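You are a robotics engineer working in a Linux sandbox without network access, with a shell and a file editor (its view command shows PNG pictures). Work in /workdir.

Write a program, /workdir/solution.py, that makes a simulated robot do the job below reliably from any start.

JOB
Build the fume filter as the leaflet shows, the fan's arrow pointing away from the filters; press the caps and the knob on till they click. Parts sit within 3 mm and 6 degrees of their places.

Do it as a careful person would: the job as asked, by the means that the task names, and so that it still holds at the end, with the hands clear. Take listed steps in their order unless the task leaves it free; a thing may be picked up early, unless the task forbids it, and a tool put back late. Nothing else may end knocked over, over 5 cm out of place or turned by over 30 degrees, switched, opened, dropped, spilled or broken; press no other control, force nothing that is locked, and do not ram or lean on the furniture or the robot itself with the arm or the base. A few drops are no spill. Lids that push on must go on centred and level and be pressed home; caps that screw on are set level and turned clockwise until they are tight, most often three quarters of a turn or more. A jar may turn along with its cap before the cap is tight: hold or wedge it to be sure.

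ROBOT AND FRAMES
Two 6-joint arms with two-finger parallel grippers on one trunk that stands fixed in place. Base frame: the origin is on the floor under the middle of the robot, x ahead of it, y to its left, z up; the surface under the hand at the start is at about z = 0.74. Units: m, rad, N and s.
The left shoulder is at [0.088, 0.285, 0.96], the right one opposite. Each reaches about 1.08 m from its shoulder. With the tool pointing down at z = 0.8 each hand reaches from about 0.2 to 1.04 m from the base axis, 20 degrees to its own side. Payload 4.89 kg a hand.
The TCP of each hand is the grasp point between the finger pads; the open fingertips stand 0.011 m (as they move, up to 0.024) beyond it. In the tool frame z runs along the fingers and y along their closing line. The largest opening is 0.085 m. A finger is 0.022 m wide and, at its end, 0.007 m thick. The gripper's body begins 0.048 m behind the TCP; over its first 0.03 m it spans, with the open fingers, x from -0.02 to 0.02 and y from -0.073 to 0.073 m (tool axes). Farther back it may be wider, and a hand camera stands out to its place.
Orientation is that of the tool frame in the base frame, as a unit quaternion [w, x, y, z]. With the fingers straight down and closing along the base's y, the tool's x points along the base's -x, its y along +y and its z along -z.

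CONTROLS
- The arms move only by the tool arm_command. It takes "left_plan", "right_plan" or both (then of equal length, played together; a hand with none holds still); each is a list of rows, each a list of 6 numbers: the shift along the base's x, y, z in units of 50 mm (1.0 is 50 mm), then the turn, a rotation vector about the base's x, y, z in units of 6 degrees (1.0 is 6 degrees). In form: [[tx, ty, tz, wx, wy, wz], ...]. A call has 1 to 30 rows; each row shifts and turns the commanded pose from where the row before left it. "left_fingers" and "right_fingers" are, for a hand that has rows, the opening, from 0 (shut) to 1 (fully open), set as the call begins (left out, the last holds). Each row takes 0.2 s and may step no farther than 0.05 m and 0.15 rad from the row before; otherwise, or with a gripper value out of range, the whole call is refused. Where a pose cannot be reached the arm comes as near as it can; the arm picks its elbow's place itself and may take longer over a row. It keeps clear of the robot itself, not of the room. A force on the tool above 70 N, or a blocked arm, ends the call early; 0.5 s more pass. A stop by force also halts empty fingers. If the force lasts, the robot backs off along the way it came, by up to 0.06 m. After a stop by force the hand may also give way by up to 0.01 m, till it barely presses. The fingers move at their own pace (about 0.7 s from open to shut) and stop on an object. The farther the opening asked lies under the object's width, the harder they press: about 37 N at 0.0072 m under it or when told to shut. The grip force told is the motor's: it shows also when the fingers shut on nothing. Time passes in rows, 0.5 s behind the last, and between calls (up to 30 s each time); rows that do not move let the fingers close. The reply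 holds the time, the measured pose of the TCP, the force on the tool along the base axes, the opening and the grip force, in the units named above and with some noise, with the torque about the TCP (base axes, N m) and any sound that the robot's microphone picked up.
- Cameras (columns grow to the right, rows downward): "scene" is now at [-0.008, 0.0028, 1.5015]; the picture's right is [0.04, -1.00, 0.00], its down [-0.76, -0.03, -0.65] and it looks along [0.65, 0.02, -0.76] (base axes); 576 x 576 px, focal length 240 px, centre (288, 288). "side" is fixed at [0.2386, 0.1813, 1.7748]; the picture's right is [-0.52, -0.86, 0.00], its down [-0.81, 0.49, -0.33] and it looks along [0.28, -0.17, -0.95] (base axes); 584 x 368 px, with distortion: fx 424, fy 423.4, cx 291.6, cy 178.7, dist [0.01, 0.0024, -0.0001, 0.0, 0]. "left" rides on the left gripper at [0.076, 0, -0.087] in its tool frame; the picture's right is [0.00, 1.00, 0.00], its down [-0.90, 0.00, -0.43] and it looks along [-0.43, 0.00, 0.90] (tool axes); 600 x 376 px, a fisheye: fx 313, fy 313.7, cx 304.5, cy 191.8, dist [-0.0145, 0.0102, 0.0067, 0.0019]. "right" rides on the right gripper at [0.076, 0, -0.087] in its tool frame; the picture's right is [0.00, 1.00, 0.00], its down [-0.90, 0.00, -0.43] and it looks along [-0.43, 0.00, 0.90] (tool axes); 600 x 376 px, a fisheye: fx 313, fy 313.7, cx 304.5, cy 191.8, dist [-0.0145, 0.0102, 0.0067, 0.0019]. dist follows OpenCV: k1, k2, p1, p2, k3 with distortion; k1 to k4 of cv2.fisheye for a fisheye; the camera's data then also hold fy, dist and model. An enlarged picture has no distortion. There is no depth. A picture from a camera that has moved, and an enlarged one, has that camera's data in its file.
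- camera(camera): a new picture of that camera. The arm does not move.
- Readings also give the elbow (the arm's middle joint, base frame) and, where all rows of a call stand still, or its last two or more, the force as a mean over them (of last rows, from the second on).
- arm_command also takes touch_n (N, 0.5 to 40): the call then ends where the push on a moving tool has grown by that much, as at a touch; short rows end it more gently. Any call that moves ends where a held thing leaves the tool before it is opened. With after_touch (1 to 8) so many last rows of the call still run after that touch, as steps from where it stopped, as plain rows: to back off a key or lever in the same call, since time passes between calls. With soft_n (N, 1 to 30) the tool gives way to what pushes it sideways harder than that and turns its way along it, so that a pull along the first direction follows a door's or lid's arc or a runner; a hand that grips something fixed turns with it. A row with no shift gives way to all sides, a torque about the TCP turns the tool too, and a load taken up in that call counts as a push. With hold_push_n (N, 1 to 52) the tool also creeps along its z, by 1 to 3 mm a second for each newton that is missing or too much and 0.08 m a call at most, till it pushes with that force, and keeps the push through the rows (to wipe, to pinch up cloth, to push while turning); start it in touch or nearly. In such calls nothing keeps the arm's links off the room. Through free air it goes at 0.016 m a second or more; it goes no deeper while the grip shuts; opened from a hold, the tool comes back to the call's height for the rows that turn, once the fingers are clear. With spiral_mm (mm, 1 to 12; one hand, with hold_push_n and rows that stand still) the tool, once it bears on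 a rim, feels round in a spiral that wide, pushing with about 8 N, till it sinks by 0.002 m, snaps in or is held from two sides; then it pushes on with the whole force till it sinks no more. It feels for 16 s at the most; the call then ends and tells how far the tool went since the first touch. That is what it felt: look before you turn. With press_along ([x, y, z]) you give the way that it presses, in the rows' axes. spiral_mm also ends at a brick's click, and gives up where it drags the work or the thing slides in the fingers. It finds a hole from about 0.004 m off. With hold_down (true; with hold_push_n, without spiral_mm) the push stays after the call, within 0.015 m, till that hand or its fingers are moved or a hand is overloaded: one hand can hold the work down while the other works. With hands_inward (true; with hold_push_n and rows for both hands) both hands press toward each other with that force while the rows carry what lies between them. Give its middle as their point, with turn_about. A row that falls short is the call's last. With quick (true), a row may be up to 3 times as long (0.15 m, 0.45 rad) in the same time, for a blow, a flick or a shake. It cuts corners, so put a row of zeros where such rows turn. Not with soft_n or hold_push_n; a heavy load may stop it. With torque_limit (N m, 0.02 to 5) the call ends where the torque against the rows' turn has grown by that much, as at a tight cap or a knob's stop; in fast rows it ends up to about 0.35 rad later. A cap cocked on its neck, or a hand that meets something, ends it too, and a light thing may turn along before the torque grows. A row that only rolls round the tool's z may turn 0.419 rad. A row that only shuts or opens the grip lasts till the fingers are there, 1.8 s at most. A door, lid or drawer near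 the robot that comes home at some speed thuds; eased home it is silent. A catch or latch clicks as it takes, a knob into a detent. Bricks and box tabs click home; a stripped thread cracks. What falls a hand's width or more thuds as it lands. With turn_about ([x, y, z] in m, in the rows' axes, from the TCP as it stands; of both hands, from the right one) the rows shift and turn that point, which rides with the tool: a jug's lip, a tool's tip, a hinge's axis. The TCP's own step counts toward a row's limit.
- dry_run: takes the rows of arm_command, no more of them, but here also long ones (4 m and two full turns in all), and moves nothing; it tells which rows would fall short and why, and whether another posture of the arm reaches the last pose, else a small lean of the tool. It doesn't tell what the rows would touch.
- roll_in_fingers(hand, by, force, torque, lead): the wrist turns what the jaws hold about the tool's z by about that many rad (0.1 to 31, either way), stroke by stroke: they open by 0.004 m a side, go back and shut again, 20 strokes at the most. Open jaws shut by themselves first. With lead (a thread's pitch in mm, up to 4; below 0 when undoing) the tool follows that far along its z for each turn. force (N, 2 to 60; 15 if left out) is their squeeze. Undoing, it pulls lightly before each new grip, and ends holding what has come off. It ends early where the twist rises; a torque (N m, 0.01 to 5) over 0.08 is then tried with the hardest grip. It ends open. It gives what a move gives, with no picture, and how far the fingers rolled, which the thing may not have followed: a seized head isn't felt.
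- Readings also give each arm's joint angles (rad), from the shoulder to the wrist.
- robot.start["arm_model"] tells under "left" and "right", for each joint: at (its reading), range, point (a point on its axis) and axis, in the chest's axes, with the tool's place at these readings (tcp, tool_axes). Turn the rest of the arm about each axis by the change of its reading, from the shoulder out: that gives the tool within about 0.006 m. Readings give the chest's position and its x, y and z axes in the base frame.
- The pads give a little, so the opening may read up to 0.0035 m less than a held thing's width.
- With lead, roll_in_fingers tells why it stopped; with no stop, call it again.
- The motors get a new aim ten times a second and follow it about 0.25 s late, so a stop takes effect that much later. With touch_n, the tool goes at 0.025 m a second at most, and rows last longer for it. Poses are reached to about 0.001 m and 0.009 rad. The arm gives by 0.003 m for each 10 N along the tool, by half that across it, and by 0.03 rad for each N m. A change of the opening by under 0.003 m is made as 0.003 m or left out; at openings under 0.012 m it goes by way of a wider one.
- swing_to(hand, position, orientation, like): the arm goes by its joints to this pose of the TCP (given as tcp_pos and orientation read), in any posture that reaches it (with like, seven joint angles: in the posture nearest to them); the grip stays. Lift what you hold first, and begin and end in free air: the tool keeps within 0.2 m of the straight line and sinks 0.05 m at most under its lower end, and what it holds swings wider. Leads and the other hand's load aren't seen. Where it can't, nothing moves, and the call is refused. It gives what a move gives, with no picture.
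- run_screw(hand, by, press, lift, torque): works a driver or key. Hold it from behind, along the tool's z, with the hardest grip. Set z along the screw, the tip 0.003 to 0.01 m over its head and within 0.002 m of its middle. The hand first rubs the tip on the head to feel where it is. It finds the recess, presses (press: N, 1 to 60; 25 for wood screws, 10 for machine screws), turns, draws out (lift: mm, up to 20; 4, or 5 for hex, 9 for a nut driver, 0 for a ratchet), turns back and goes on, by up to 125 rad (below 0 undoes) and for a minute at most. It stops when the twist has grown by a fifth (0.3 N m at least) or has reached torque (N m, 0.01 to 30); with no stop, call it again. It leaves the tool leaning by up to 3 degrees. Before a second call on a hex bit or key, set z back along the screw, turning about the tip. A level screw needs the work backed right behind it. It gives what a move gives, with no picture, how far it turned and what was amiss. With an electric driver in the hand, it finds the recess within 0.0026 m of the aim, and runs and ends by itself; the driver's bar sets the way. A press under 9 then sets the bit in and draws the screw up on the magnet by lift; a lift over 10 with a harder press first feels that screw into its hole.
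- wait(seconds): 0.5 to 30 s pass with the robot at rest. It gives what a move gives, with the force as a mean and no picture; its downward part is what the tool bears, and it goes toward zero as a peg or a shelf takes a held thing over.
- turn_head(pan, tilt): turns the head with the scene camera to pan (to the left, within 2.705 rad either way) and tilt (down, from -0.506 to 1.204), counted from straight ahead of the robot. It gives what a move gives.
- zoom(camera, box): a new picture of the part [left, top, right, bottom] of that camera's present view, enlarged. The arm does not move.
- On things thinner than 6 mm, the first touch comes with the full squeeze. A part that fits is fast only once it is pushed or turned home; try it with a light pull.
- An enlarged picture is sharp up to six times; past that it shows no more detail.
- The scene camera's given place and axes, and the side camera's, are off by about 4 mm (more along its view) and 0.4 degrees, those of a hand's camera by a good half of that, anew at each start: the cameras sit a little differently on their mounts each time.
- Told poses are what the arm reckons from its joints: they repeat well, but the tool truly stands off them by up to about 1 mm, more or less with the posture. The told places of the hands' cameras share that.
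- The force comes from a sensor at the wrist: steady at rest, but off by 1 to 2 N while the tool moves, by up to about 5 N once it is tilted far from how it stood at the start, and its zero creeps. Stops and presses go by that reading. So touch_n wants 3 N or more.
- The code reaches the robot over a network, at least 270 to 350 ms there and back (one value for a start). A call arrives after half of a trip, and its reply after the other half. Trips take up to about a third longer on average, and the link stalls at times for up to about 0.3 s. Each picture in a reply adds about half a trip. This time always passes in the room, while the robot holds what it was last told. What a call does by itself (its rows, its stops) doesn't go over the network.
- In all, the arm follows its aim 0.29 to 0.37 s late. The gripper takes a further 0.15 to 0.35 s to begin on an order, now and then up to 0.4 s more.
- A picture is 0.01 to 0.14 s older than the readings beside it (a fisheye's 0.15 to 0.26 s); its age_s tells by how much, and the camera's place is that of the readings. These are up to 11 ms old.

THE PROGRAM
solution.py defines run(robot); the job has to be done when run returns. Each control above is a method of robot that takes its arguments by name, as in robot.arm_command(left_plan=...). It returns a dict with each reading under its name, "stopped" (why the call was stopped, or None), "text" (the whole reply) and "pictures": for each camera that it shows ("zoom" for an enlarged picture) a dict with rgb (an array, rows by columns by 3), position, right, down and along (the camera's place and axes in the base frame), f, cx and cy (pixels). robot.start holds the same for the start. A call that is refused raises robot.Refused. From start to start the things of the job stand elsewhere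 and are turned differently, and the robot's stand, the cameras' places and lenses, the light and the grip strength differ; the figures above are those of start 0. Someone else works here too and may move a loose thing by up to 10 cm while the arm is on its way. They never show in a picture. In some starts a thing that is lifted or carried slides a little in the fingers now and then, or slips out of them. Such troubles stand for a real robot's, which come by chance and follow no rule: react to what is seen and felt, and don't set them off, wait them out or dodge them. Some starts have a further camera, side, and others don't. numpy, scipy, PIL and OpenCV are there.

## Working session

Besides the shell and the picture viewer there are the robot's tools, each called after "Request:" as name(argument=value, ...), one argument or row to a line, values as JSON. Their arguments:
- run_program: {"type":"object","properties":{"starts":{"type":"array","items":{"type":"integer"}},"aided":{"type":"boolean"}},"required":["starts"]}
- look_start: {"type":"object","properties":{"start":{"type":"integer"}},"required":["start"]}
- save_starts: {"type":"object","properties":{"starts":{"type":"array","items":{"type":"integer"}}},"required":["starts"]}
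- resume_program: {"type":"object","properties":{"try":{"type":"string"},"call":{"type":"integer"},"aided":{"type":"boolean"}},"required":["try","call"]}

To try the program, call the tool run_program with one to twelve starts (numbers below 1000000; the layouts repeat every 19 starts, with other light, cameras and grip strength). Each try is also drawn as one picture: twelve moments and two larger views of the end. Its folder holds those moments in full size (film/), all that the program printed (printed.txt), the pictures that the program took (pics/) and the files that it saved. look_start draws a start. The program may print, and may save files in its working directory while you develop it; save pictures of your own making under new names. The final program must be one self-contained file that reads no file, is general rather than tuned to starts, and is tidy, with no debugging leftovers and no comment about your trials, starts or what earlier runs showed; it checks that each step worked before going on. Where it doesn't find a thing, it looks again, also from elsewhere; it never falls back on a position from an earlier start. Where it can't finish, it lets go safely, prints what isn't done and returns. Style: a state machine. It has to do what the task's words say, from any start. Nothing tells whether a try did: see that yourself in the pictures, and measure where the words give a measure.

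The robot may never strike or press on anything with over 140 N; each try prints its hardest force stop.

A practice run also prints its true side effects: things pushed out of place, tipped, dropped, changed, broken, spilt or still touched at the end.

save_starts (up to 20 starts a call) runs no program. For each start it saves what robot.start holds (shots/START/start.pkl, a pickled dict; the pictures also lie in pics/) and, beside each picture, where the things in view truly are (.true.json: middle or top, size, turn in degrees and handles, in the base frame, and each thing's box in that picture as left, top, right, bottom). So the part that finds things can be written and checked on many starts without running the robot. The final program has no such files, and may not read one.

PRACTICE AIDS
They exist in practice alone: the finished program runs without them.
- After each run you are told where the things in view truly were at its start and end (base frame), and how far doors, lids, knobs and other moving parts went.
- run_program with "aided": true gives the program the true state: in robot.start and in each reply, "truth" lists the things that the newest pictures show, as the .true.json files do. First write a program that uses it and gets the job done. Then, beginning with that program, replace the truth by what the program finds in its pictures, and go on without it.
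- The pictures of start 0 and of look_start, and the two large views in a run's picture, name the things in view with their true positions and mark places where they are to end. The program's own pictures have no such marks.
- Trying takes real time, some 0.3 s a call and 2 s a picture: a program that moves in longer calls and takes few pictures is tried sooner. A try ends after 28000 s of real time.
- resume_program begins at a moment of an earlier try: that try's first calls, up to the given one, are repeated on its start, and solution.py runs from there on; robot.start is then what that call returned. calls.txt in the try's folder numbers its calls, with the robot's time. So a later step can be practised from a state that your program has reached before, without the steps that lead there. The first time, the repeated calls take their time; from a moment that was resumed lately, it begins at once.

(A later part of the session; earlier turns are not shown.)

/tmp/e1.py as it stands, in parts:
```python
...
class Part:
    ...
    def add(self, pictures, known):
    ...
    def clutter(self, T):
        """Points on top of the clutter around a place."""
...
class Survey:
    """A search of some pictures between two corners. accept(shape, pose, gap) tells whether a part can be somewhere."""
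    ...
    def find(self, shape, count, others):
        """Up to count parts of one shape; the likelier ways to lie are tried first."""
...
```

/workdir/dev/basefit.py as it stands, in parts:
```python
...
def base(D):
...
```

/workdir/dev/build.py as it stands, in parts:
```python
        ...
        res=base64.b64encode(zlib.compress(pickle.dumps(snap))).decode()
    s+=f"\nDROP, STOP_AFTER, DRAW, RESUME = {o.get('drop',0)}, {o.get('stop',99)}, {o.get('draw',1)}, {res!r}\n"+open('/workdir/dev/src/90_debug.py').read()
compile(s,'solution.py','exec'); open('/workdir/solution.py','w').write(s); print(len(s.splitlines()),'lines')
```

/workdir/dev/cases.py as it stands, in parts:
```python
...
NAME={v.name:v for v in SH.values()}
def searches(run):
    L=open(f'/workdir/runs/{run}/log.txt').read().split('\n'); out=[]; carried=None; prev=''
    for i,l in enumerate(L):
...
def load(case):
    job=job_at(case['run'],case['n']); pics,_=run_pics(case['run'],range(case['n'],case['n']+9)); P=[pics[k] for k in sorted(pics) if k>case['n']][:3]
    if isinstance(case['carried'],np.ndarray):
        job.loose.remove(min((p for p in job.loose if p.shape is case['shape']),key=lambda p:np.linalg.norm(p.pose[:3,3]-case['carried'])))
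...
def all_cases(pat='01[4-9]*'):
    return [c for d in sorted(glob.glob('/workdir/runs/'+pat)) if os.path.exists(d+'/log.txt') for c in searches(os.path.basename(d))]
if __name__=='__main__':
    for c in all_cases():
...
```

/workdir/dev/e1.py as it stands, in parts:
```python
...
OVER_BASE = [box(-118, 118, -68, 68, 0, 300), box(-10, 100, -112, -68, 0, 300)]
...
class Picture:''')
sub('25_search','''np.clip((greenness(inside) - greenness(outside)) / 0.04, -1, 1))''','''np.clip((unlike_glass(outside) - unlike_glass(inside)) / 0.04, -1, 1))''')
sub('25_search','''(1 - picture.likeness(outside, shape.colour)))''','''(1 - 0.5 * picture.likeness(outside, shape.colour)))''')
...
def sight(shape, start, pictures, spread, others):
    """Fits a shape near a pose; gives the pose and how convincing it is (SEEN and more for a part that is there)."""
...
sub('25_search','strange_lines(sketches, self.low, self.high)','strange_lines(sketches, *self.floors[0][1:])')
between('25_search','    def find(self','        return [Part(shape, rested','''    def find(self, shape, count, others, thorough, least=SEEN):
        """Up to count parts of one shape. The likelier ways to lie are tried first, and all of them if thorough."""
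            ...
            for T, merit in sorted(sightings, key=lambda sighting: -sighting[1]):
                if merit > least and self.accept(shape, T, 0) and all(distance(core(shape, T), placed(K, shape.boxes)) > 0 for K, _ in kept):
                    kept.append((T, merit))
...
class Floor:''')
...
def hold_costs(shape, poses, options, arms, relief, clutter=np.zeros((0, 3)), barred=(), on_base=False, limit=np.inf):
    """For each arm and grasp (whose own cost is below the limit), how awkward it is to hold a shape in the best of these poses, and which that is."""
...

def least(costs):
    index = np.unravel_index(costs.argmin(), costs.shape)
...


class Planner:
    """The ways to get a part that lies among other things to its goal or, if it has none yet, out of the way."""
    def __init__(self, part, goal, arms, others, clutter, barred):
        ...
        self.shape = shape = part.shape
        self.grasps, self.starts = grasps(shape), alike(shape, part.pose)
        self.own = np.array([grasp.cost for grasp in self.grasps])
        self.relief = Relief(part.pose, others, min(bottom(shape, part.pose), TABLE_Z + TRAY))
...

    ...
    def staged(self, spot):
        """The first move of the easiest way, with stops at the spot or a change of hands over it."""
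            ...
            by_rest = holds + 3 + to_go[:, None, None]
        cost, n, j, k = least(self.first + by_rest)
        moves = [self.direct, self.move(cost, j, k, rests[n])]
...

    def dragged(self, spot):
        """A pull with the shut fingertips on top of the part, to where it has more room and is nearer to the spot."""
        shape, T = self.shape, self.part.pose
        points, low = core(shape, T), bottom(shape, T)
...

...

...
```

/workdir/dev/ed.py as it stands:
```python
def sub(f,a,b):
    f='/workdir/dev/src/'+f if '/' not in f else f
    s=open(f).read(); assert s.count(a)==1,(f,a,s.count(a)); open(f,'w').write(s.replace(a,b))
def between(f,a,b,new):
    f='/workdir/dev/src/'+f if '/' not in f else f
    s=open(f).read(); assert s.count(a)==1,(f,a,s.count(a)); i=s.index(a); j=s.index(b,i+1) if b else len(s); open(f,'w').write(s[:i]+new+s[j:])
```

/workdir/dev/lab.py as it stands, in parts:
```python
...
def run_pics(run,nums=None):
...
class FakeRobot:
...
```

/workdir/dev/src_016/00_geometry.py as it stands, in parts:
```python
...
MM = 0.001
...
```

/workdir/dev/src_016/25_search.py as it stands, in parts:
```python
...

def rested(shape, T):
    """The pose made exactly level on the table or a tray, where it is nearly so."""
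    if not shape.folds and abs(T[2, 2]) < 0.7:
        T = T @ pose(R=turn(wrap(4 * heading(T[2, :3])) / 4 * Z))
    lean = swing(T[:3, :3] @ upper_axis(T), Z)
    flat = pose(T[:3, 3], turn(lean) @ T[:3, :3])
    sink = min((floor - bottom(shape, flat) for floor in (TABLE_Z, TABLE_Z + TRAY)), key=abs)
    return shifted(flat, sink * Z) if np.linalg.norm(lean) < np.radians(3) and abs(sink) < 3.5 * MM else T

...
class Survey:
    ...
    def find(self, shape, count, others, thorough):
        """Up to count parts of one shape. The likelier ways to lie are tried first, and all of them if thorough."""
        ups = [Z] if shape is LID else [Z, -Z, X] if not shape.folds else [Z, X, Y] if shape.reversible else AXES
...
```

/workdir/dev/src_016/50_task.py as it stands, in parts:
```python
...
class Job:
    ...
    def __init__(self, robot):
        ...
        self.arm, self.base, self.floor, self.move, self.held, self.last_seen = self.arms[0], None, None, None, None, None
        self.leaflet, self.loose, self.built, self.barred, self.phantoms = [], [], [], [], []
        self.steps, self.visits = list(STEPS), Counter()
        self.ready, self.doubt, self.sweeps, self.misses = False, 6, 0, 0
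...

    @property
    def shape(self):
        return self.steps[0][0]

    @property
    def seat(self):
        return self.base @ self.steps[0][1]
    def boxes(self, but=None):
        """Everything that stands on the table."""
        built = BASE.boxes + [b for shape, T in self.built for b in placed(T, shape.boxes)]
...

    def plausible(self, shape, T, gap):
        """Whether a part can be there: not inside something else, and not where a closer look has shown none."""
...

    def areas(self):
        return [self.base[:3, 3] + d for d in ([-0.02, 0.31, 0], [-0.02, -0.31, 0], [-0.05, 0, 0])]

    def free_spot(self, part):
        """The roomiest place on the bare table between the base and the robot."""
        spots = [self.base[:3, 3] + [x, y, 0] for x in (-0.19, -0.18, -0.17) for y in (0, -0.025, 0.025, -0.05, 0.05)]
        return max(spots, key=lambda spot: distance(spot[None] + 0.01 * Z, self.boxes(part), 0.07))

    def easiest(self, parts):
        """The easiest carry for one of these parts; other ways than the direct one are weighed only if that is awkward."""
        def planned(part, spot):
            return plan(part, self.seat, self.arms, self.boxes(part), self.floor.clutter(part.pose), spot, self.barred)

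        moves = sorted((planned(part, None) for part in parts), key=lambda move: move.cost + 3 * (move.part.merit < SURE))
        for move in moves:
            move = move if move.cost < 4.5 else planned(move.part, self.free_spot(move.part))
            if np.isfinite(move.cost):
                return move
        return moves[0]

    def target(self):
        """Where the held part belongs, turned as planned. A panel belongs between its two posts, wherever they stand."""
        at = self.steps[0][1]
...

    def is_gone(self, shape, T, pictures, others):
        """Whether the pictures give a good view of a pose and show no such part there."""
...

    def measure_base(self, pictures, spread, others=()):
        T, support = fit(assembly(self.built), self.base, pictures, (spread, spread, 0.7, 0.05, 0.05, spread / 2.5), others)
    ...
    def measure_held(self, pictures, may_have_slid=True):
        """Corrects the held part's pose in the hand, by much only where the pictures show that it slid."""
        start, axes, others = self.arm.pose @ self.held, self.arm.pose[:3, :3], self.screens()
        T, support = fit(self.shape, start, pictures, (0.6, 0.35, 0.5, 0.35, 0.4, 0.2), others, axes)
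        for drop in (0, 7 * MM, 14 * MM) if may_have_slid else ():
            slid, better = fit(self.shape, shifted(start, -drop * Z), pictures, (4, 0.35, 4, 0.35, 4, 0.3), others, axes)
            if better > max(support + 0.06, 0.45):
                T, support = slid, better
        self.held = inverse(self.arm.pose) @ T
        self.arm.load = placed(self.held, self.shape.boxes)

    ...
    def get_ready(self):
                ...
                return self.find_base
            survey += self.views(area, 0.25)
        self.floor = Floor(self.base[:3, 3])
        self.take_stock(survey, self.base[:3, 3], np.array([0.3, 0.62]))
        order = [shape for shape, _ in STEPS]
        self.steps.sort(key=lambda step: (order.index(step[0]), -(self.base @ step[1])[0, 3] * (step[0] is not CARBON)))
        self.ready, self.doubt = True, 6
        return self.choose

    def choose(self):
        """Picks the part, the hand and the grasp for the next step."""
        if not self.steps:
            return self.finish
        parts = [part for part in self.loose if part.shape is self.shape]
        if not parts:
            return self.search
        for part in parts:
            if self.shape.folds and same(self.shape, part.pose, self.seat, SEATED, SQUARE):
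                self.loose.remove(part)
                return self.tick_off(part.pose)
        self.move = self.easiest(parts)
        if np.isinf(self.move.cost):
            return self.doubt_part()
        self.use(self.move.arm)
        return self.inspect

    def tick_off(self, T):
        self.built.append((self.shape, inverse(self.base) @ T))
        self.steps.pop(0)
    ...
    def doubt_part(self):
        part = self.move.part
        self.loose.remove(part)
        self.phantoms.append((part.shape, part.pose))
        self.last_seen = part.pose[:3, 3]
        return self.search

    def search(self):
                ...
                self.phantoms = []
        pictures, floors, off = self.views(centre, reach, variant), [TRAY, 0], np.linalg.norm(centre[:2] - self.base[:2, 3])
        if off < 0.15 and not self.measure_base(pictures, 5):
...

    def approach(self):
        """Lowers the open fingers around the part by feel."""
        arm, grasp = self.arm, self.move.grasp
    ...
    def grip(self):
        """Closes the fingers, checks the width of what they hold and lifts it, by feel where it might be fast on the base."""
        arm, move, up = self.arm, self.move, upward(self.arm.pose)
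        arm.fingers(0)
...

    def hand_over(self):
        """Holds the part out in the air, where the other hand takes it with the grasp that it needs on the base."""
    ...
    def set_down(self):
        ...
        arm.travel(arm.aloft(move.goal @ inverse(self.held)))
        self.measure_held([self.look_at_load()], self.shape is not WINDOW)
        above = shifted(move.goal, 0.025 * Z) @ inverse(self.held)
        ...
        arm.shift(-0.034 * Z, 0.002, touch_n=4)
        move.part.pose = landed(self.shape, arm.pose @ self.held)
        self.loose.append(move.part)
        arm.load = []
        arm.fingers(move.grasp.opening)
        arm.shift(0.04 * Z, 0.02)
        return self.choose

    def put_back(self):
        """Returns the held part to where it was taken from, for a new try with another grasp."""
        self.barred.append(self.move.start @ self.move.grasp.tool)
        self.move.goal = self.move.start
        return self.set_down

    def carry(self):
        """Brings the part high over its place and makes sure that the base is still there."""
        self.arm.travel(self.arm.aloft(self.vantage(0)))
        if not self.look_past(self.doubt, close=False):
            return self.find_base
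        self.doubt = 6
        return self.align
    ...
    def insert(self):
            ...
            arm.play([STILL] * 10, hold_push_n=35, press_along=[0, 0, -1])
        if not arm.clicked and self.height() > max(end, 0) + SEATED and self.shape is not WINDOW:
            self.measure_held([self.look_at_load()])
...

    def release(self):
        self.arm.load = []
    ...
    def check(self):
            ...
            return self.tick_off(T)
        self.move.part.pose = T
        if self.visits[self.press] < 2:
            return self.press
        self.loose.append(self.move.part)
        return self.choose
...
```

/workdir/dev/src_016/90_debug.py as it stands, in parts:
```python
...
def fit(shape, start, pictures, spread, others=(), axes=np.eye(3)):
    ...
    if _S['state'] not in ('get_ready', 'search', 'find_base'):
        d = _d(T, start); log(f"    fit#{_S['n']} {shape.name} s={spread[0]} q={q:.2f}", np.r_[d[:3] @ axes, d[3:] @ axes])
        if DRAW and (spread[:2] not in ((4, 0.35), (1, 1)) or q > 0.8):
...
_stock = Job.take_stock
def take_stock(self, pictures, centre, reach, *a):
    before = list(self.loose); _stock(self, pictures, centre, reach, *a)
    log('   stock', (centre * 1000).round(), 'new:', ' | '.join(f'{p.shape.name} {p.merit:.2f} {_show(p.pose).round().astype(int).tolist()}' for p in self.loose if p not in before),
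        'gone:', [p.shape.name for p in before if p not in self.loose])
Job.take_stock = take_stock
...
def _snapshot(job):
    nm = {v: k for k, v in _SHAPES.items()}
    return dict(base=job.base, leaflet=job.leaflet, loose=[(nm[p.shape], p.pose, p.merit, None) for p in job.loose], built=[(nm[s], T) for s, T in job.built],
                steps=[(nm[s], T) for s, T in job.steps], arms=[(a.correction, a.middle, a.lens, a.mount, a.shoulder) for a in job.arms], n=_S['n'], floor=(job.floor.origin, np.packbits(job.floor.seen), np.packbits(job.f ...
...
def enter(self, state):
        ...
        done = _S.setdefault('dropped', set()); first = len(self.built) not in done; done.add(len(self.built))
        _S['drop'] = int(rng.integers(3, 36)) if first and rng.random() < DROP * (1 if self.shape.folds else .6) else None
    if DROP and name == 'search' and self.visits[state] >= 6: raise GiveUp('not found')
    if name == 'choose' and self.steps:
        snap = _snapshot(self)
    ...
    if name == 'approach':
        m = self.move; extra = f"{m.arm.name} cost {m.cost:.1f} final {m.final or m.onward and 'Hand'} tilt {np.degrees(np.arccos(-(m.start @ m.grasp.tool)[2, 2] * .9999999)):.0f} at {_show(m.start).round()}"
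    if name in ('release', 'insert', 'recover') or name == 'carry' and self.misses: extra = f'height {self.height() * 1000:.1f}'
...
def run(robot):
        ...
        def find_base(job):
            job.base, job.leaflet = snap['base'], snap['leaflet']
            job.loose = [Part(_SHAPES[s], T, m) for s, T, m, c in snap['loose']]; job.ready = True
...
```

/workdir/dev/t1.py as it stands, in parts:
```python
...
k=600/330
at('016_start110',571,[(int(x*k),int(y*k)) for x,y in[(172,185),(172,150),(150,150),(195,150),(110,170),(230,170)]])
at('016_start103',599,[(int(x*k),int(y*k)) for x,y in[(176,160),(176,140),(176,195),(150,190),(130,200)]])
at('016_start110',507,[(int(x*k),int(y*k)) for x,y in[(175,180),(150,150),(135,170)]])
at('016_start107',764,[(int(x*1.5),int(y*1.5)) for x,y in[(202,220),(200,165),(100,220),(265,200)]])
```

```bash
cd /workdir && sed -i "s|f='/workdir/dev/src/'+f if '/' not in f else f|f='/workdir/dev/src/'+f.replace('.py','')+'.py' if '/' not in f else f|" dev/ed.py && sed -i 's/def least(costs)/def cheapest(costs)/; s/\*least(/*cheapest(/; s/= least(/= cheapest(/' dev/e1.py && dev/py dev/e1.py && cat > dev/e2.py <<'EOF'
from ed import *
F='50_task'
sub(F,'''        self.leaflet, self.loose, self.built, self.barred, self.phantoms = [], [], [], [], []
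''','''        self.leaflet, self.trays, self.loose, self.built, self.barred, self.phantoms = [], [], [], [], [], []
''')
sub(F,'''    @property
    def seat(self):''','''    @property
    def part(self):
        return self.move.part

    @property
    def seat(self):''')
sub(F,'''        """Everything that stands on the table."""''','''        """Everything that stands on the table and the trays."""''')
between(F,'    def plausible(','    def areas(','''    def strays(self):
        """The loose parts that lie on the base."""
        return [part for part in self.loose if distance(core(part.shape, part.pose), placed(self.base, OVER_BASE)) < 0]

    def plausible(self, shape, T, slack):
        """Whether a part can be there: not inside something else, not in the air, and not where a closer look has shown none."""
        solids = [(B, half) for B, half in self.boxes() + self.trays if half.min() > 2 * MM and half is not RIBS[1]]
        gap, ground = distance(core(shape, T), solids), Floor.RAIL_TOP if shape.folds else TABLE_Z + TRAY
        borne = gap < 12 * MM + slack or bottom(shape, T) < ground + 4 * MM + slack
        ruled_out = [K for other, K in self.phantoms if other is shape]
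        return gap > -slack and borne and not any(same(shape, T, K, 0.01, 0.14 if shape.folds else np.pi) for K in ruled_out)

''')
between(F,'    def free_spot(','    def target(','''    def free_spot(self, part):
        """The roomiest place on the bare table between the base and the robot."""
        spots = [self.base[:3, 3] + [x, y, 0] for x in (-0.19, -0.18, -0.17) for y in (0, -0.025, 0.025, -0.05, 0.05, -0.08, 0.08)]
        return max(spots, key=lambda spot: distance(spot[None] + 0.01 * Z, self.boxes(part) + self.trays, 0.07))

    def planner(self, part):
        wanted = part.shape is self.shape and all(stray is part for stray in self.strays())
        return Planner(part, self.seat if wanted else None, self.arms, self.boxes(part) + self.trays, self.floor.clutter(part.pose), self.barred)

    def easiest(self, parts):
        """The easiest move for one of these parts: straight to its place, else in stages; one that can't be taken is dragged."""
        planners = sorted(map(self.planner, parts), key=lambda planner: planner.direct.cost + 3 * (planner.part.merit < SURE))
        for planner in planners if len(self.barred) % 4 < 3 else ():
            move = planner.direct if planner.direct.cost < 4.5 else planner.staged(self.free_spot(planner.part))
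            if np.isfinite(move.cost):
                return move
        return min((planner.dragged(self.free_spot(planner.part)) for planner in planners), key=lambda move: move.cost)

''')
between(F,'    def is_gone(','    def measure_base(','''    def recheck(self, shape, T, pictures, others):
        """Where a part is now that was at T; None if the pictures give a good view of that place and don't show it."""
        if views_of(shape, T, pictures, others) < 1.5:
            return T
        now, merit = sight(shape, T, pictures, (2, 2, 1, 3, 3, 3), others)
        return now if merit > SURE else T if merit > 0.7 * SEEN else None

    def take_stock(self, pictures, centre, reach):
        """Follows the parts that were pushed, forgets those that are gone, and looks around a point for the missing ones."""
        for part in list(self.loose):
            T = self.recheck(part.shape, part.pose, pictures, self.screens(part))
            if T is None:
                self.loose.remove(part)
            elif not near(T, part.pose, 2 * MM, 0.03):
                part.pose = rested(part.shape, T)
        low, high = centre[:2] - reach, np.minimum(centre[:2] + reach, self.base[:2, 3] + [0.28, 1])
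        floors = [(TABLE_Z + height, low, high) for height in (TRAY, 0)]
        low, high = np.maximum(low, self.base[:2, 3] - 0.14), np.minimum(high, self.base[:2, 3] + 0.14)
        if self.ready and (low < high).all():
            tops = {20} | {LID_TOP if self.shape in (CAP, KNOB) else POST_TOP - 1 for shape, _ in self.built if shape is not POST}
            floors += [(TABLE_Z + top * MM, low, high) for top in tops]
        self.find_missing(Survey(pictures, floors, self.plausible))
        self.floor.add(pictures, self.boxes())

    def find_missing(self, survey):
        for shape in SEARCH_ORDER:
            missing = sum(step[0] is shape for step in self.steps) - sum(part.shape is shape for part in self.loose)
            if missing > 0:
                needed = self.ready and shape is self.shape
                self.loose += survey.find(shape, missing, self.screens(), self.ready, 0.7 * SEEN if needed else SEEN)

    def undo_knocked(self, pictures):
        """Takes the steps up again whose filters or fan no longer stand in their slots."""
        for step in [step for step in reversed(self.built) if ENTRY[step[0]] == SLOT]:
            shape, seat = step[0], self.base @ step[1]
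            T = self.recheck(shape, seat, pictures, self.screens(step))
            if T is None or not near(T, seat, SEATED + MM, SQUARE * 1.25):
                self.built = [other for other in self.built if other is not step]
                self.steps.insert(0, min(STEPS, key=lambda nominal: np.linalg.norm(nominal[1][:3, 3] - step[1][:3, 3])))

''')
sub(F,'''        start, axes, others = self.arm.pose @ self.held, self.arm.pose[:3, :3], self.screens()
        T, support = fit(self.shape, start,''','''        shape, start, axes, others = self.part.shape, self.arm.pose @ self.held, self.arm.pose[:3, :3], self.screens()
        T, support = fit(shape, start,''')
sub(F,'fit(self.shape, shifted(start, -drop * Z)','fit(shape, shifted(start, -drop * Z)')
sub(F,'''        self.held = inverse(self.arm.pose) @ T
        self.arm.load = placed(self.held, self.shape.boxes)''','''        self.held = inverse(self.arm.pose) @ T
        self.arm.load = placed(self.held, shape.boxes)''')
sub(F,'''        self.floor = Floor(self.base[:3, 3])
''','''        self.floor = Floor(self.base[:3, 3])
        self.trays = [b for area in self.areas()[:2] for b in find_tray(survey, area, self.screens())]
''')
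between(F,'        parts = [part for part in self.loose if part.shape is self.shape]','    def tick_off(','''        parts = [part for part in self.loose if part.shape is self.shape]
        for part in parts:
            if self.shape.folds and same(self.shape, part.pose, self.seat, SEATED, SQUARE):
                self.loose.remove(part)
                return self.tick_off(part.pose)
        parts = self.strays() or parts
        if not parts:
            return self.search
        self.move = self.easiest(parts)
        if np.isinf(self.move.cost):
            return self.doubt_part()
        self.use(self.move.arm)
        return self.inspect

''')
sub(F,'''        part = self.move.part
        self.loose.remove(part)
        self.phantoms.append((part.shape, part.pose))
        self.last_seen = part.pose[:3, 3]
''','''        self.loose.remove(self.part)
        self.phantoms.append((self.part.shape, self.part.pose))
        self.last_seen = self.part.pose[:3, 3]
''')
between(F,'        pictures, floors, off = self.views(','    def approach(','''        pictures = self.views(centre, reach, variant)
        if np.linalg.norm(centre[:2] - self.base[:2, 3]) < 0.15:
            if not self.measure_base(pictures, 5):
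                self.last_seen = centre
                return self.find_base
            self.undo_knocked(pictures)
        self.take_stock(pictures, centre, 1.2 * reach)
        return self.choose

    def inspect(self):
        """Looks at the part and what stands around it from just above, and plans anew with that."""
        arm, part = self.arm, self.part
        tool = self.move.start @ self.move.grasp.tool
        arm.travel(arm.aloft(shifted(tool, max(CARRY_Z - tool[2, 3] + 0.03, 0.06) / tool[2, 2] * tool[:3, 2])), FULL_OPENING)
        pictures, lean = [arm.look(corners(part.boxes), 0.03)], 1.5 if part.merit > SURE else 4
        T, part.merit = sight(part.shape, part.pose, pictures, (4, 4, 1, lean, lean, 4), self.screens(part))
        if part.merit < SEEN + 0.05:
            return self.doubt_part()
        part.pose = rested(part.shape, T)
        self.floor.add(pictures, self.boxes())
        self.move = self.easiest([part])
        return self.approach if self.move.arm is arm and np.isfinite(self.move.cost) else self.choose

''')
sub(F,'''        """Lowers the open fingers around the part by feel."""''','''        """Lowers the fingers to the part by feel."""''')
sub(F,'''            return self.choose
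        return self.grip

''','''            return self.choose
        return self.grip if grasp.width else self.drag

    def drag(self):
        """Pulls the part along under the shut fingertips."""
        step = np.r_[difference(self.move.goal, self.move.start)[:3] / 10, 0, 0, 0]
        self.barred.append(self.arm.pose)
        self.arm.play([STILL] * 4 + [step] * 10, hold_push_n=5, press_along=[0, 0, -1])
        self.arm.shift(0.04 * Z, 0.01)
        self.loose.remove(self.part)
        self.last_seen = self.move.goal[:3, 3]
        return self.search

''')
between(F,'        arm, move, up = self.arm, self.move, upward','    def hand_over(','''        arm, move, shape, up = self.arm, self.move, self.part.shape, upward(self.arm.pose)
        guard = {"touch_n": 5} if self.part in self.strays() else {}
        arm.fingers(0)
        self.loose.remove(self.part)
        self.last_seen, self.misses = move.start[:3, 3], 0
        self.held = squeezed(inverse(arm.pose) @ move.start)
        fast = False
        if -4 * MM < arm.opening - move.grasp.width < 2.5 * MM:
            arm.load = placed(self.held, shape.boxes)
            fast = arm.shift(0.04 * up, 0.005 if guard else 0.01, **guard)
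            if not fast:
                return self.carry if move.final else self.hand_over if move.onward else self.set_down
            arm.move(move.start @ inverse(self.held))
        arm.load = []
        self.barred.append(arm.pose)
        arm.fingers(max(move.grasp.opening, arm.opening + 6 * MM))
        arm.shift(0.04 * up)
        return self.tick_off(move.start) if fast and near(move.start, self.seat, SEATED, np.pi) else self.search

''')
sub(F,'''self.measure_held([self.look_at_load()], self.shape is not WINDOW)''','''self.measure_held([self.look_at_load()], self.part.shape is not WINDOW)''')
sub(F,'''        move.part.pose = landed(self.shape, arm.pose @ self.held)
        self.loose.append(move.part)''','''        self.part.pose = landed(self.part.shape, arm.pose @ self.held)
        self.loose.append(self.part)''')
between(F,'''        arm.shift(0.04 * Z, 0.02)
        return self.choose

    def put_back''','    def carry(','''        arm.shift(0.04 * Z, 0.02)
        self.last_seen = self.seat[:3, 3] if self.misses else self.part.pose[:3, 3]
        return self.search if self.misses else self.choose

    def put_back(self):
        """Gives up this try: the part goes to the free spot if it can stand there, else to where it was taken from."""
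        move, shape, spot = self.move, self.part.shape, self.free_spot(None)
        rests = resting_poses(shape, spot)
        costs, which = hold_costs(shape, rests, [move.grasp], self.arms, Relief(pose(spot), self.boxes() + self.trays))
        j = self.arms.index(self.arm)
        move.goal = rests[which[j, 0]] if np.isfinite(costs[j, 0]) else move.start
        self.barred.append(move.start @ move.grasp.tool)
        return self.set_down

''')
between(F,'''        if not arm.clicked and self.height() >''','    def release(','''        highest = max(end, 0) + (9 * MM if arm.clicked else SEATED)
        if self.height() > highest and self.shape is not WINDOW:
            self.measure_held([self.look_at_load()])
        if self.height() < highest:
            return self.release
        self.misses += 1
        arm.shift((entry + 0.015 - self.height()) * Z, 0.01)
        return self.carry if self.misses < 5 else self.put_back

''')
s=open('/workdir/dev/src/50_task.py').read().replace('self.move.part.pose','self.part.pose').replace('self.loose.append(self.move.part)','self.loose.append(self.part)'); open('/workdir/dev/src/50_task.py','w').write(s)
D='90_debug'
sub(D,'def take_stock(self, pictures, centre, reach, *a):\n    before = list(self.loose); _stock(self, pictures, centre, reach, *a)','def take_stock(self, pictures, centre, reach):\n    before = list(self.loose); old = [p.pose for p in before]; _stock(self, pictures, centre, reach)')
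sub(D,"""'gone:', [p.shape.name for p in before if p not in self.loose])""","""'gone:', [p.shape.name for p in before if p not in self.loose], 'moved:', [(p.shape.name, _d(p.pose, T).round().astype(int).tolist()) for p, T in zip(before, old) if p.pose is not T])""")
sub(D,"return dict(base=job.base, leaflet=job.leaflet,","return dict(base=job.base, leaflet=job.leaflet, trays=job.trays,")
sub(D,"job.base, job.leaflet = snap['base'], snap['leaflet']","job.base, job.leaflet, job.trays = snap['base'], snap['leaflet'], snap['trays']")
sub(D,"if name == 'choose' and self.steps:","if name in ('choose', 'search') and self.steps:")
sub(D,"final {m.final or m.onward and 'Hand'}","final {m.final or m.onward and 'Hand' or not m.grasp.width and 'Drag'}")
sub(D,"""_d(T, start); log(f"    fit#""","""_d(T, start); log(f"    fit#""")
sub(D,"""at {_show(m.start).round()}\"""","""of {m.part.shape.name} at {_show(m.start).round()}\"""")
sub('/workdir/dev/sum.py',"""'H' if e[4]=='Hand' else '>'))""","""'H' if e[4]=='Hand' else 'DRAG' if e[4]=='Drag' else '>')+('' if name in ex or ' of ' not in ex else '('+e[8]+')'))""")
sub('/workdir/dev/lab.py',"""    for arm,a in zip(job.arms,snap['arms']):
        arm.correction,arm.middle,arm.mount,arm.keep_out,arm.shoulder""","""    job.trays=snap['trays'] if 'trays' in snap else old_trays(run,job); job.exact=int(snap['n'])==n and 'trays' in snap
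    for arm,a in zip(job.arms,snap['arms']):
        arm.correction,arm.middle,arm.mount,arm.keep_out,arm.shoulder""")
open('/workdir/dev/lab.py','a').write('''def old_trays(run,job):
    f=glob.glob(f'/workdir/runs/{run}*')[0]+'/trays.pkl'
    if not os.path.exists(f):
        pics,snap=run_pics(run,range(1,45)); P=[pics[k] for k in sorted(pics)]; j=Job(FakeRobot()); j.base,j.leaflet=snap['base'],snap['leaflet']
        pickle.dump([b for area in j.areas()[:2] for b in find_tray(P[5:8]+P[13:16],area,j.screens())],open(f,'wb'))
    return pickle.load(open(f,'rb'))
''')
EOF
dev/py dev/e2.py && cat > dev/reg.py <<'EOF'
"""reg.py [pattern] [k/n]: replays the first searches after drops with the present finder"""
from cases import *
import time
def short(p): return f"{p.shape.name.split()[-1]} {p.merit:.2f} {show(p.pose).round().astype(int).tolist()}".replace(', ',',')
def replay(c,plan=True):
    job,P=load(c); before=list(job.loose); old=[p.pose for p in before]; t=time.time(); nb=len(job.built)
    if np.linalg.norm(c['centre'][:2]-job.base[:2,3])<.15 and job.measure_base(P,5): job.undo_knocked(P)
    job.take_stock(P,c['centre'],.192)
    new=[p for p in job.loose if p not in before]
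    was=[f for f in c['found'] if NAME[f[0]] is c['shape']]
    same_=[p for p in new if was and np.linalg.norm(p.pose[:3,3]*1000-was[0][2][:3])<5]
    s=f"{c['run'][2:].replace('start','')} {c['n']} "+(f"= {same_[0].shape.name.split()[-1]} {was[0][1]}>{same_[0].merit:.2f}" if same_ else f"WAS {[(f[1],f[2][:3].tolist()) for f in was]}")
    s+=' '+' | '.join(short(p) for p in new if p not in same_)
    gone=[p.shape.name for p in before if p not in job.loose]; mv=[(p.shape.name.split()[-1],(difference(p.pose,T)*([1000]*3+[57]*3)).round().astype(int).tolist()) for p,T in zip(before,old) if p.pose is not T]
    print(s,*(['gone',gone] if gone else []),*(['moved',mv] if mv else []),*(['UNDONE'] if len(job.built)<nb else []),f'{time.time()-t:.0f}s',flush=True)
    return job,P
if __name__=='__main__':
    C=[c for c in all_cases(sys.argv[1]) if c['prev'] in('recover','check','grip')]; k,n=map(int,sys.argv[2].split('/'))
    for c in C[k::n]: replay(c)
EOF
sed -i "s/    if isinstance(case\['carried'\],np.ndarray):/    if isinstance(case['carried'],np.ndarray) and not job.exact:/" dev/cases.py
(dev/py dev/reg.py '01[4-6]*' 0/2 > /tmp/r0.txt 2>&1 & dev/py dev/reg.py '01[4-6]*' 1/2 > /tmp/r1.txt 2>&1; wait); sort /tmp/r0.txt /tmp/r1.txt
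```

```text
4_62 464 = cap 0.84>0.85 cap 0.70 [647,200,756,0,0,0] 6s
4_67 102 = post 0.8>0.80  2s
4_67 499 = cap 0.75>0.74  4s
4_73 590 = knob 0.49>0.64  16s
6_103 169 = post 0.7>0.70  21s
6_103 428 = window 0.98>0.98  16s
6_103 504 = cap 0.72>0.71  15s
6_103 53 = post 0.76>0.76  22s
6_103 562 = cap 0.8>0.80  moved [('knob', [0, 0, 0, 0, 0, 0])] 5s
6_103 96 = post 0.77>0.77  23s
6_104 61 = post 0.61>0.61  24s
6_107 174 = post 0.73>0.73  28s
6_107 279 = cassette 0.8>0.80  23s
6_107 359 = fan 0.86>0.86 cap 0.66 [500,392,756,0,0,0] gone ['cap'] 48s
6_107 585 = cap 0.8>0.80  9s
6_107 623 = cap 0.77>0.76  7s
6_107 638 = cap 0.76>0.77  7s
6_107 737 WAS [(0.58, [718, -2, 857])] knob 0.67 [543,-11,769,1,0,0] 27s
6_107 99 = post 0.8>0.80  23s
6_108 121 = post 0.81>0.80  33s
6_108 220 = cassette 0.78>0.79  28s
6_108 261 = cassette 0.77>0.77  32s
6_108 342 = grille 0.77>0.77  30s
6_108 417 WAS [(0.77, [677, -231, 742])] window 0.84 [706,-48,873,0,0,-5] 5s
6_109 158 = screen 0.69>0.69  20s
6_109 202 = filter 0.73>0.73  27s
6_110 103 = post 0.78>0.78  26s
6_110 309 = grille 0.67>0.67 cap 0.56 [458,210,747,0,0,0] | knob 0.66 [606,305,758,0,0,0] gone ['cap', 'knob'] moved [('cap', [2, 1, 1, -3, -3, 0])] 53s
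6_110 498 = cap 0.51>0.83  2s
6_110 563 = cap 0.55>0.61 cap 0.39 [716,225,761,-70,-68,-71] 12s
6_97 216 = filter 0.84>0.84 screen 0.76 [767,67,792,124,-120,11] UNDONE 37s
6_97 49 = post 0.76>0.76  29s
6_99 133 = post 0.89>0.89 knob 0.66 [668,180,751,-70,-69,-70] gone ['knob'] 20s
6_99 177 WAS [] screen 0.71 [593,238,788,14,14,-90] moved [('grille', [0, -3, 0, 4, 0, 0])] 27s
6_99 218 WAS [] screen 0.82 [594,236,788,8,-8,89] | knob 0.81 [667,177,751,68,-70,68] gone ['knob'] moved [('fan', [1, 4, 0, 0, 0, -1]), ('cassette', [0, 3, 0, 0, 0, -1]), ('grille', [0, 1, -1, 6, 0, 0]), ('cap', [-1, 4, 0, 0, 0, 0]), ('cap', [0, 4, 0, 0, 0, 0])] 11s
```

```bash
cd /workdir && cat > dev/e3.py <<'EOF'
from ed import *
sub('25_search','def find(self, shape, count, others, thorough, least=SEEN):','def find(self, shape, count, others, thorough, needed):')
sub('25_search','''"""Up to count parts of one shape. The likelier ways to lie are tried first, and all of them if thorough."""''','''"""Up to count parts of one shape, or one doubtful one if it is needed. The likelier ways to lie are tried first."""''')
sub('25_search','''                if merit > least and self.accept(shape, T, 0) and all(distance(core(shape, T), placed(K, shape.boxes)) > 0 for K, _ in kept):''','''                if (merit > SEEN * (0.7 if needed and not kept else 1) and self.accept(shape, T, 0)
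                        and all(distance(core(shape, T), placed(K, shape.boxes)) > 0 for K, _ in kept)):''')
between('50_task','''            missing = sum(step[0]''','    def undo_knocked','''            known = sum(part.shape is shape for part in self.loose)
            missing = sum(step[0] is shape for step in self.steps) - known
            if missing > 0:
                self.loose += survey.find(shape, missing, self.screens(), self.ready, self.ready and shape is self.shape and not known)

''')
EOF
dev/py dev/e3.py; cat > dev/surv.py <<'EOF'
"""surv.py pattern k/n: replays the opening survey"""
from cases import *
import time
k,n=map(int,sys.argv[2].split('/'))
for d in [d for d in sorted(glob.glob('/workdir/runs/'+sys.argv[1])) if os.path.exists(d+'/log.txt')][k::n]:
    run=os.path.basename(d); pics,snap=run_pics(run,range(1,45)); P=[pics[k] for k in sorted(pics)]; P=P[5:8]+P[13:16]
    job=job_at(run,snap['n']); old=job.loose; job.loose=[]; job.ready=False; job.floor=Floor(job.base[:3,3]); t=time.time()
    job.take_stock(P,job.base[:3,3],np.array([.3,.62]))
    m=lambda p,L:[q for q in L if q.shape is p.shape and near(p.pose,q.pose,.004,9)]
    f=lambda p:f"{p.shape.name.split()[-1]} {p.merit:.2f} {show(p.pose).round().astype(int).tolist()}".replace(', ',',')
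    print(run[4:],int(run.split('start')[1])%19,len(job.loose),'lost',[f(p) for p in old if not m(p,job.loose)],'new',[f(p) for p in job.loose if not m(p,old)],'low',[f(p) for p in job.loose if p.merit<SURE and m(p,old)],'strays',len(job.strays()),f'{time.time()-t:.0f}s',flush=True)
EOF
(dev/py dev/surv.py '01[4-6]*' 0/2 > /tmp/r0.txt 2>&1 & dev/py dev/surv.py '01[4-6]*' 1/2 > /tmp/r1.txt 2>&1; wait); sort /tmp/r0.txt /tmp/r1.txt
```

```text
Still running in the background as job /tmp/bash_jobs.1000/2af2c480fdbe (pid 5791).
```

```bash
sleep 60; sort /tmp/r0.txt /tmp/r1.txt; uptime
```

```text
start103 8 19 lost [] new [] low ['cap 0.47 [593,404,756,0,0,0]'] strays 0 65s
start104 9 19 lost [] new [] low [] strays 0 61s
start107 12 16 lost ['cap 0.60 [467,458,756,0,0,0]'] new [] low ['knob 0.58 [473,171,748,0,0,0]'] strays 0 93s
start108 13 18 lost [] new [] low ['cap 0.60 [490,288,756,0,0,0]', 'cap 0.50 [546,409,756,0,0,0]'] strays 0 49s
start109 14 19 lost ['window 0.67 [849,-386,790,0,0,-5]', 'knob 0.67 [560,67,748,0,0,0]'] new ['window 0.58 [849,-386,794,0,2,-5]', 'knob 0.47 [950,70,756,4,-90,4]'] low ['cap 0.51 [617,223,756,0,0,0]'] strays 0 67s
start110 15 19 lost [] new [] low ['cap 0.57 [478,463,756,0,0,0]', 'cap 0.56 [641,506,756,0,0,0]', 'cap 0.47 [463,214,756,0,0,0]', 'cap 0.46 [530,442,756,0,0,0]', 'knob 0.49 [606,304,758,0,0,0]'] strays 0 53s
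start60 3 17 lost ['cap 0.60 [768,319,756,0,0,0]', 'cap 0.57 [723,317,756,0,0,0]'] new [] low ['knob 0.58 [607,308,758,0,0,0]'] strays 0 78s
start62 5 18 lost [] new [] low [] strays 0 48s
start63 6 19 lost [] new [] low ['cap 0.57 [686,173,756,0,0,0]'] strays 0 43s
start64 7 18 lost [] new [] low ['window 0.57 [861,-319,790,0,0,-5]'] strays 0 57s
start67 10 19 lost [] new [] low [] strays 0 42s
start73 16 19 lost [] new [] low ['window 0.59 [805,-251,792,0,3,7]', 'cap 0.59 [515,393,756,0,0,0]', 'cap 0.59 [529,347,756,0,0,0]'] strays 0 55s
start74 17 19 lost [] new ['window 0.65 [851,-253,790,0,0,-1]'] low ['cap 0.59 [569,429,756,0,0,0]'] strays 0 72s
start75 18 18 lost ['cap 0.46 [611,507,756,0,0,0]'] new [] low ['cap 0.47 [621,494,756,0,0,0]'] strays 0 48s
start76 0 19 lost [] new [] low ['cap 0.55 [411,398,756,0,0,0]', 'cap 0.54 [445,341,756,0,0,0]'] strays 0 69s
start79 3 18 lost ['cap 0.49 [724,314,756,0,0,0]'] new [] low ['window 0.59 [850,-253,790,0,0,4]', 'cap 0.59 [769,317,756,0,0,0]'] strays 0 59s
start83 7 18 lost [] new [] low [] strays 0 52s
start93 17 19 lost [] new ['window 0.58 [851,-255,795,0,1,-1]'] low [] strays 0 66s
start99 4 19 lost [] new [] low ['cap 0.59 [472,448,753,-94,-49,-94]', 'cap 0.45 [484,193,756,0,0,0]'] strays 0 60s
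 03:16:34 up  5:34,  0 users,  load average: 2.50, 3.29, 2.56
```

```bash
cd /workdir && cat > dev/e4.py <<'EOF'
from ed import *
sub('25_search','abs(sink) < 3.5 * MM else T','abs(sink) < 5.5 * MM else T')
sub('50_task','''            survey += self.views(area, 0.25)
''','''            survey += self.views(area, 0.25)
        survey += self.views(self.free_spot(None), 0.16)
''')
sub('50_task','''        pictures, lean = [arm.look(corners(part.boxes), 0.03)], 1.5 if part.merit > SURE else 4
        T, part.merit = sight(part.shape, part.pose, pictures, (4, 4, 1, lean, lean, 4), self.screens(part))''','''        pictures, spread = [arm.look(corners(part.boxes), 0.03)], (4, 4, 1, 1.5, 1.5, 4) if part.merit > SURE else (4, 4, 2, 3, 3, 4)
        T, part.merit = sight(part.shape, part.pose, pictures, spread, self.screens(part))''')
EOF
dev/py dev/e4.py; cat > dev/t3.py <<'EOF'
from reg import *
def desc(m): 
    t=m.start@m.grasp.tool
    return f"{m.part.shape.name} {m.arm.name} cost {m.cost:.1f} final {m.final} hand {bool(m.onward)} w {m.grasp.width*1e3:.0f} z {t[:3,2].round(2)} y {t[:3,1].round(2)} goal {None if m.goal is None else show(m.goal).round()}"
want={('016_start97',216),('016_start104',61),('016_start109',202),('016_start103',504),('016_start110',498),('016_start110',563),('016_start108',417),('016_start107',737),('016_start99',177)}
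for c in [c for c in all_cases('016*') if (c['run'],c['n']) in want][int(sys.argv[1])::2]:
    job,P=replay(c); t=time.time()
    parts=job.strays() or [p for p in job.loose if p.shape is job.shape and np.linalg.norm(p.pose[:2,3]-c['centre'][:2])<.15]
    print('   strays',[p.shape.name for p in job.strays()],desc(job.easiest(parts)),f'{time.time()-t:.0f}s',flush=True)
    t=time.time(); print('   drag',desc(job.planner(parts[0]).dragged(job.free_spot(parts[0]))),f'{time.time()-t:.0f}s',flush=True)
EOF
(dev/py dev/t3.py 0 > /tmp/r0.txt 2>&1 & dev/py dev/t3.py 1 > /tmp/r1.txt 2>&1; wait); cat /tmp/r0.txt /tmp/r1.txt
```

```text
6_103 504 = cap 0.72>0.71  13s
   strays [] cap left cost 1.6 final True hand False w 16 z [-0.09 -0.15 -0.98] y [ 0.87 -0.5  -0.  ] goal [763. 109. 847.   0.   0. 161.] 1s
   drag cap left cost 0.5 final False hand False w 0 z [-0.09 -0.15 -0.98] y [-0.87  0.5   0.  ] goal [819. 143. 747.  -0.   0.   0.] 1s
6_107 737 WAS [(0.58, [718, -2, 857])] knob 0.67 [543,-11,769,1,0,0] 24s
   strays ['knob'] knob right cost 0.3 final True hand False w 22 z [ 0.16 -0.03 -0.99] y [0.26 0.97 0.02] goal [557. -26. 770.   0.   0. 180.] 0s
   drag knob right cost 0.0 final False hand False w 0 z [ 0.  0. -1.] y [-0.  1. -0.] goal [512.  15. 769.   1.   0.  -0.] 0s
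6_109 202 = filter 0.73>0.73  27s
   strays [] pleated filter left cost 0.1 final False hand False w 0 z [-0. -0. -1.] y [0.87 0.5  0.  ] goal [749.  73. 759.  82. -74.  70.] 8s
   drag pleated filter left cost 0.1 final False hand False w 0 z [-0. -0. -1.] y [0.87 0.5  0.  ] goal [749.  73. 759.  82. -74.  70.] 1s
6_110 563 = cap 0.55>0.61  12s
   strays [] cap left cost 8.6 final False hand False w 16 z [-0.02 -0.71 -0.71] y [-1.    0.03 -0.  ] goal [532.  94. 753.   0.   0.   0.] 1s
   drag cap left cost 5.9 final False hand False w 0 z [-0.   -0.71 -0.71] y [-1.  0.  0.] goal [757. 226. 748. -71. -68. -71.] 1s
6_99 177 WAS [] screen 0.71 [593,238,788,14,14,-90] moved [('grille', [0, -3, 0, 4, 0, 0])] 19s
   strays [] dust screen left cost 4.5 final False hand False w 10 z [ 0.    0.31 -0.95] y [0.01 0.95 0.31] goal [530.  26. 780.   0.   0.  90.] 8s
   drag dust screen left cost 0.6 final False hand False w 0 z [ 0.    0.17 -0.98] y [ 1. -0.  0.] goal [556. 252. 788.  14.  14. -90.] 1s
6_104 61 = post 0.61>0.61  29s
   strays ['post'] post right cost 0.0 final False hand False w 0 z [ 0.  0. -1.] y [-0.  1. -0.] goal [ 663. -206.  767.   45.   80.   28.] 3s
   drag post right cost 0.0 final False hand False w 0 z [ 0.  0. -1.] y [-0.  1. -0.] goal [ 663. -206.  767.   45.   80.   28.] 1s
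6_108 417 WAS [(0.77, [677, -231, 742])] window 0.84 [706,-48,873,0,0,-5] 6s
   strays ['side window'] side window right cost 0.2 final True hand False w 5 z [-0. -0. -1.] y [-1.    0.09  0.  ] goal [747. -50. 792.   0.   0. 176.] 2s
   drag side window left cost 0.0 final False hand False w 0 z [ 0. -0. -1.] y [0.5  0.87 0.  ] goal [686. -13. 873.  -0.   0.  -5.] 1s
6_110 498 = cap 0.51>0.83  2s
   strays ['cap'] cap right cost 0.5 final True hand False w 16 z [ 0.08 -0.25 -0.97] y [-0.97  0.22 -0.13] goal [758. -13. 847.   0.   0.  23.] 1s
   drag cap right cost 0.0 final False hand False w 0 z [ 0. -0. -1.] y [-0.5   0.87  0.  ] goal [720.   3. 851. -24.  -2.   0.] 1s
6_97 216 = filter 0.84>0.84 screen 0.76 [767,67,792,124,-120,11] UNDONE 42s
   strays ['dust screen', 'pleated filter'] pleated filter left cost 0.3 final False hand False w 0 z [ 0.09 -0.15 -0.98] y [ 0.87  0.5  -0.  ] goal [ 744.   42.  796.  118. -114.   33.] 15s
   drag dust screen left cost inf final False hand False w 0 z [ 0.  0. -1.] y [ 0.  1. -0.] goal [ 727.   67.  792.  124. -120.   11.] 0s
```

```bash
cd /workdir && cat > dev/t4.py <<'EOF'
from reg import *
c=[c for c in all_cases('016_start104') if c['n']==61][0]; job,P=load(c)
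part=Survey(P,[(TABLE_Z+.02,c['centre'][:2]-.1,c['centre'][:2]+.1)],job.plausible).find(POST,1,job.screens(),True,True)[0]
T=part.pose; B=inverse(job.base)@T; print(show(B),B[:3,:3].round(2),bottom(POST,T))
relief=Relief(T,job.boxes()+job.trays,TABLE_Z+TRAY); rows=[]
for A in alike(POST,T):
  for g in grasps(POST):
    tool=A@g.tool
    if tool[2,2]>-.66 or g.width>.05: continue
    f,b=(apply(relief.to_grid@tool,p) for p in gripper_skin(g.opening))
    rows.append((min(relief.gap(f,0),relief.gap(b,3)-.003),relief.gap(f,0)*1e3,relief.gap(b,3)*1e3,g.depth*1e3,(inverse(job.base)@tool)[:3,2].round(2),(inverse(job.base)@tool)[:3,3].round(3)))
rows.sort(key=lambda r:-r[0])
for r in rows[::8][:8]: print(np.round(r[1:4],1),*r[4:])
EOF
dev/py dev/t4.py
```

```text
[  97.74    2.09   26.64  -55.28  -97.99 -107.17] [[-0.67  0.72  0.21]
 [ 0.14 -0.15  0.98]
 [ 0.73  0.68 -0.  ]] 0.7523952275089271
[-7.7 -0.3 11. ] [ 0.7   0.2  -0.69] [0.08 0.02 0.04]
[-7.7 -0.3 11. ] [ 0.7   0.2  -0.69] [0.08 0.02 0.04]
[-7.7 -0.3 11. ] [ 0.56 -0.47 -0.69] [0.08 0.01 0.04]
[-7.7 -0.3 11. ] [ 0.56 -0.47 -0.69] [0.08 0.01 0.04]
[-7.7  2.  11. ] [ 0.69  0.03 -0.72] [0.08 0.02 0.04]
[-7.7  2.  11. ] [ 0.69  0.03 -0.72] [0.08 0.02 0.04]
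[-7.7 -0.3 11. ] [ 0.7   0.2  -0.69] [0.09 0.03 0.04]
[-7.7 -0.3 11. ] [ 0.7   0.2  -0.69] [0.09 0.03 0.04]
```

```bash
cd /workdir && cat > dev/e5.py <<'EOF'
from ed import *
sub('25_search','''def rested(shape, T):
    """The pose made exactly level on the table or a tray, where it is nearly so."""
    if not shape.folds and abs(T[2, 2]) < 0.7:
        T = T @ pose(R=turn(wrap(4 * heading(T[2, :3])) / 4 * Z))
''','''def unrolled(T):
    """The pose of a lying part, rolled about its z till one of its sides is on top."""
    return T @ pose(R=turn(wrap(4 * heading(T[2, :3])) / 4 * Z)) if abs(T[2, 2]) < 0.7 else T


def rested(shape, T):
    """The pose made exactly level on the table or a tray, where it is nearly so."""
    T = T if shape.folds else unrolled(T)
''')
sub('40_plan','''        self.grasps, self.starts = grasps(shape), alike(shape, part.pose)
''','''        # The pads roll a lying post square as they close.
        self.grasps, self.starts = grasps(shape), alike(shape, unrolled(part.pose) if shape is POST else part.pose)
''')
sub('90_debug',"_S['drop'] = int(rng.integers(3, 36)) if","_S['drop'] = (3 if rng.random() < .5 else int(rng.integers(6, 36))) if")
sub('90_debug',"self.visits[state] >= 6","self.visits[state] >= 8")
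EOF
dev/py dev/e5.py && sed -i "s/^want=.*/want={('016_start104',61)}/" dev/t3.py && dev/py dev/t3.py 0 && python3 dev/build.py drop=0.25
```

```text
6_104 61 = post 0.61>0.61  20s
   strays ['post'] post left cost 7.5 final False hand True w 20 z [-0.  0. -1.] y [ 0.2   0.98 -0.  ] goal [ 464.  -38.  940. -101.  101.   42.] 3s
   drag post right cost 0.0 final False hand False w 0 z [ 0.  0. -1.] y [-0.  1. -0.] goal [ 663. -206.  767.   45.   80.   28.] 2s
2039 lines
```

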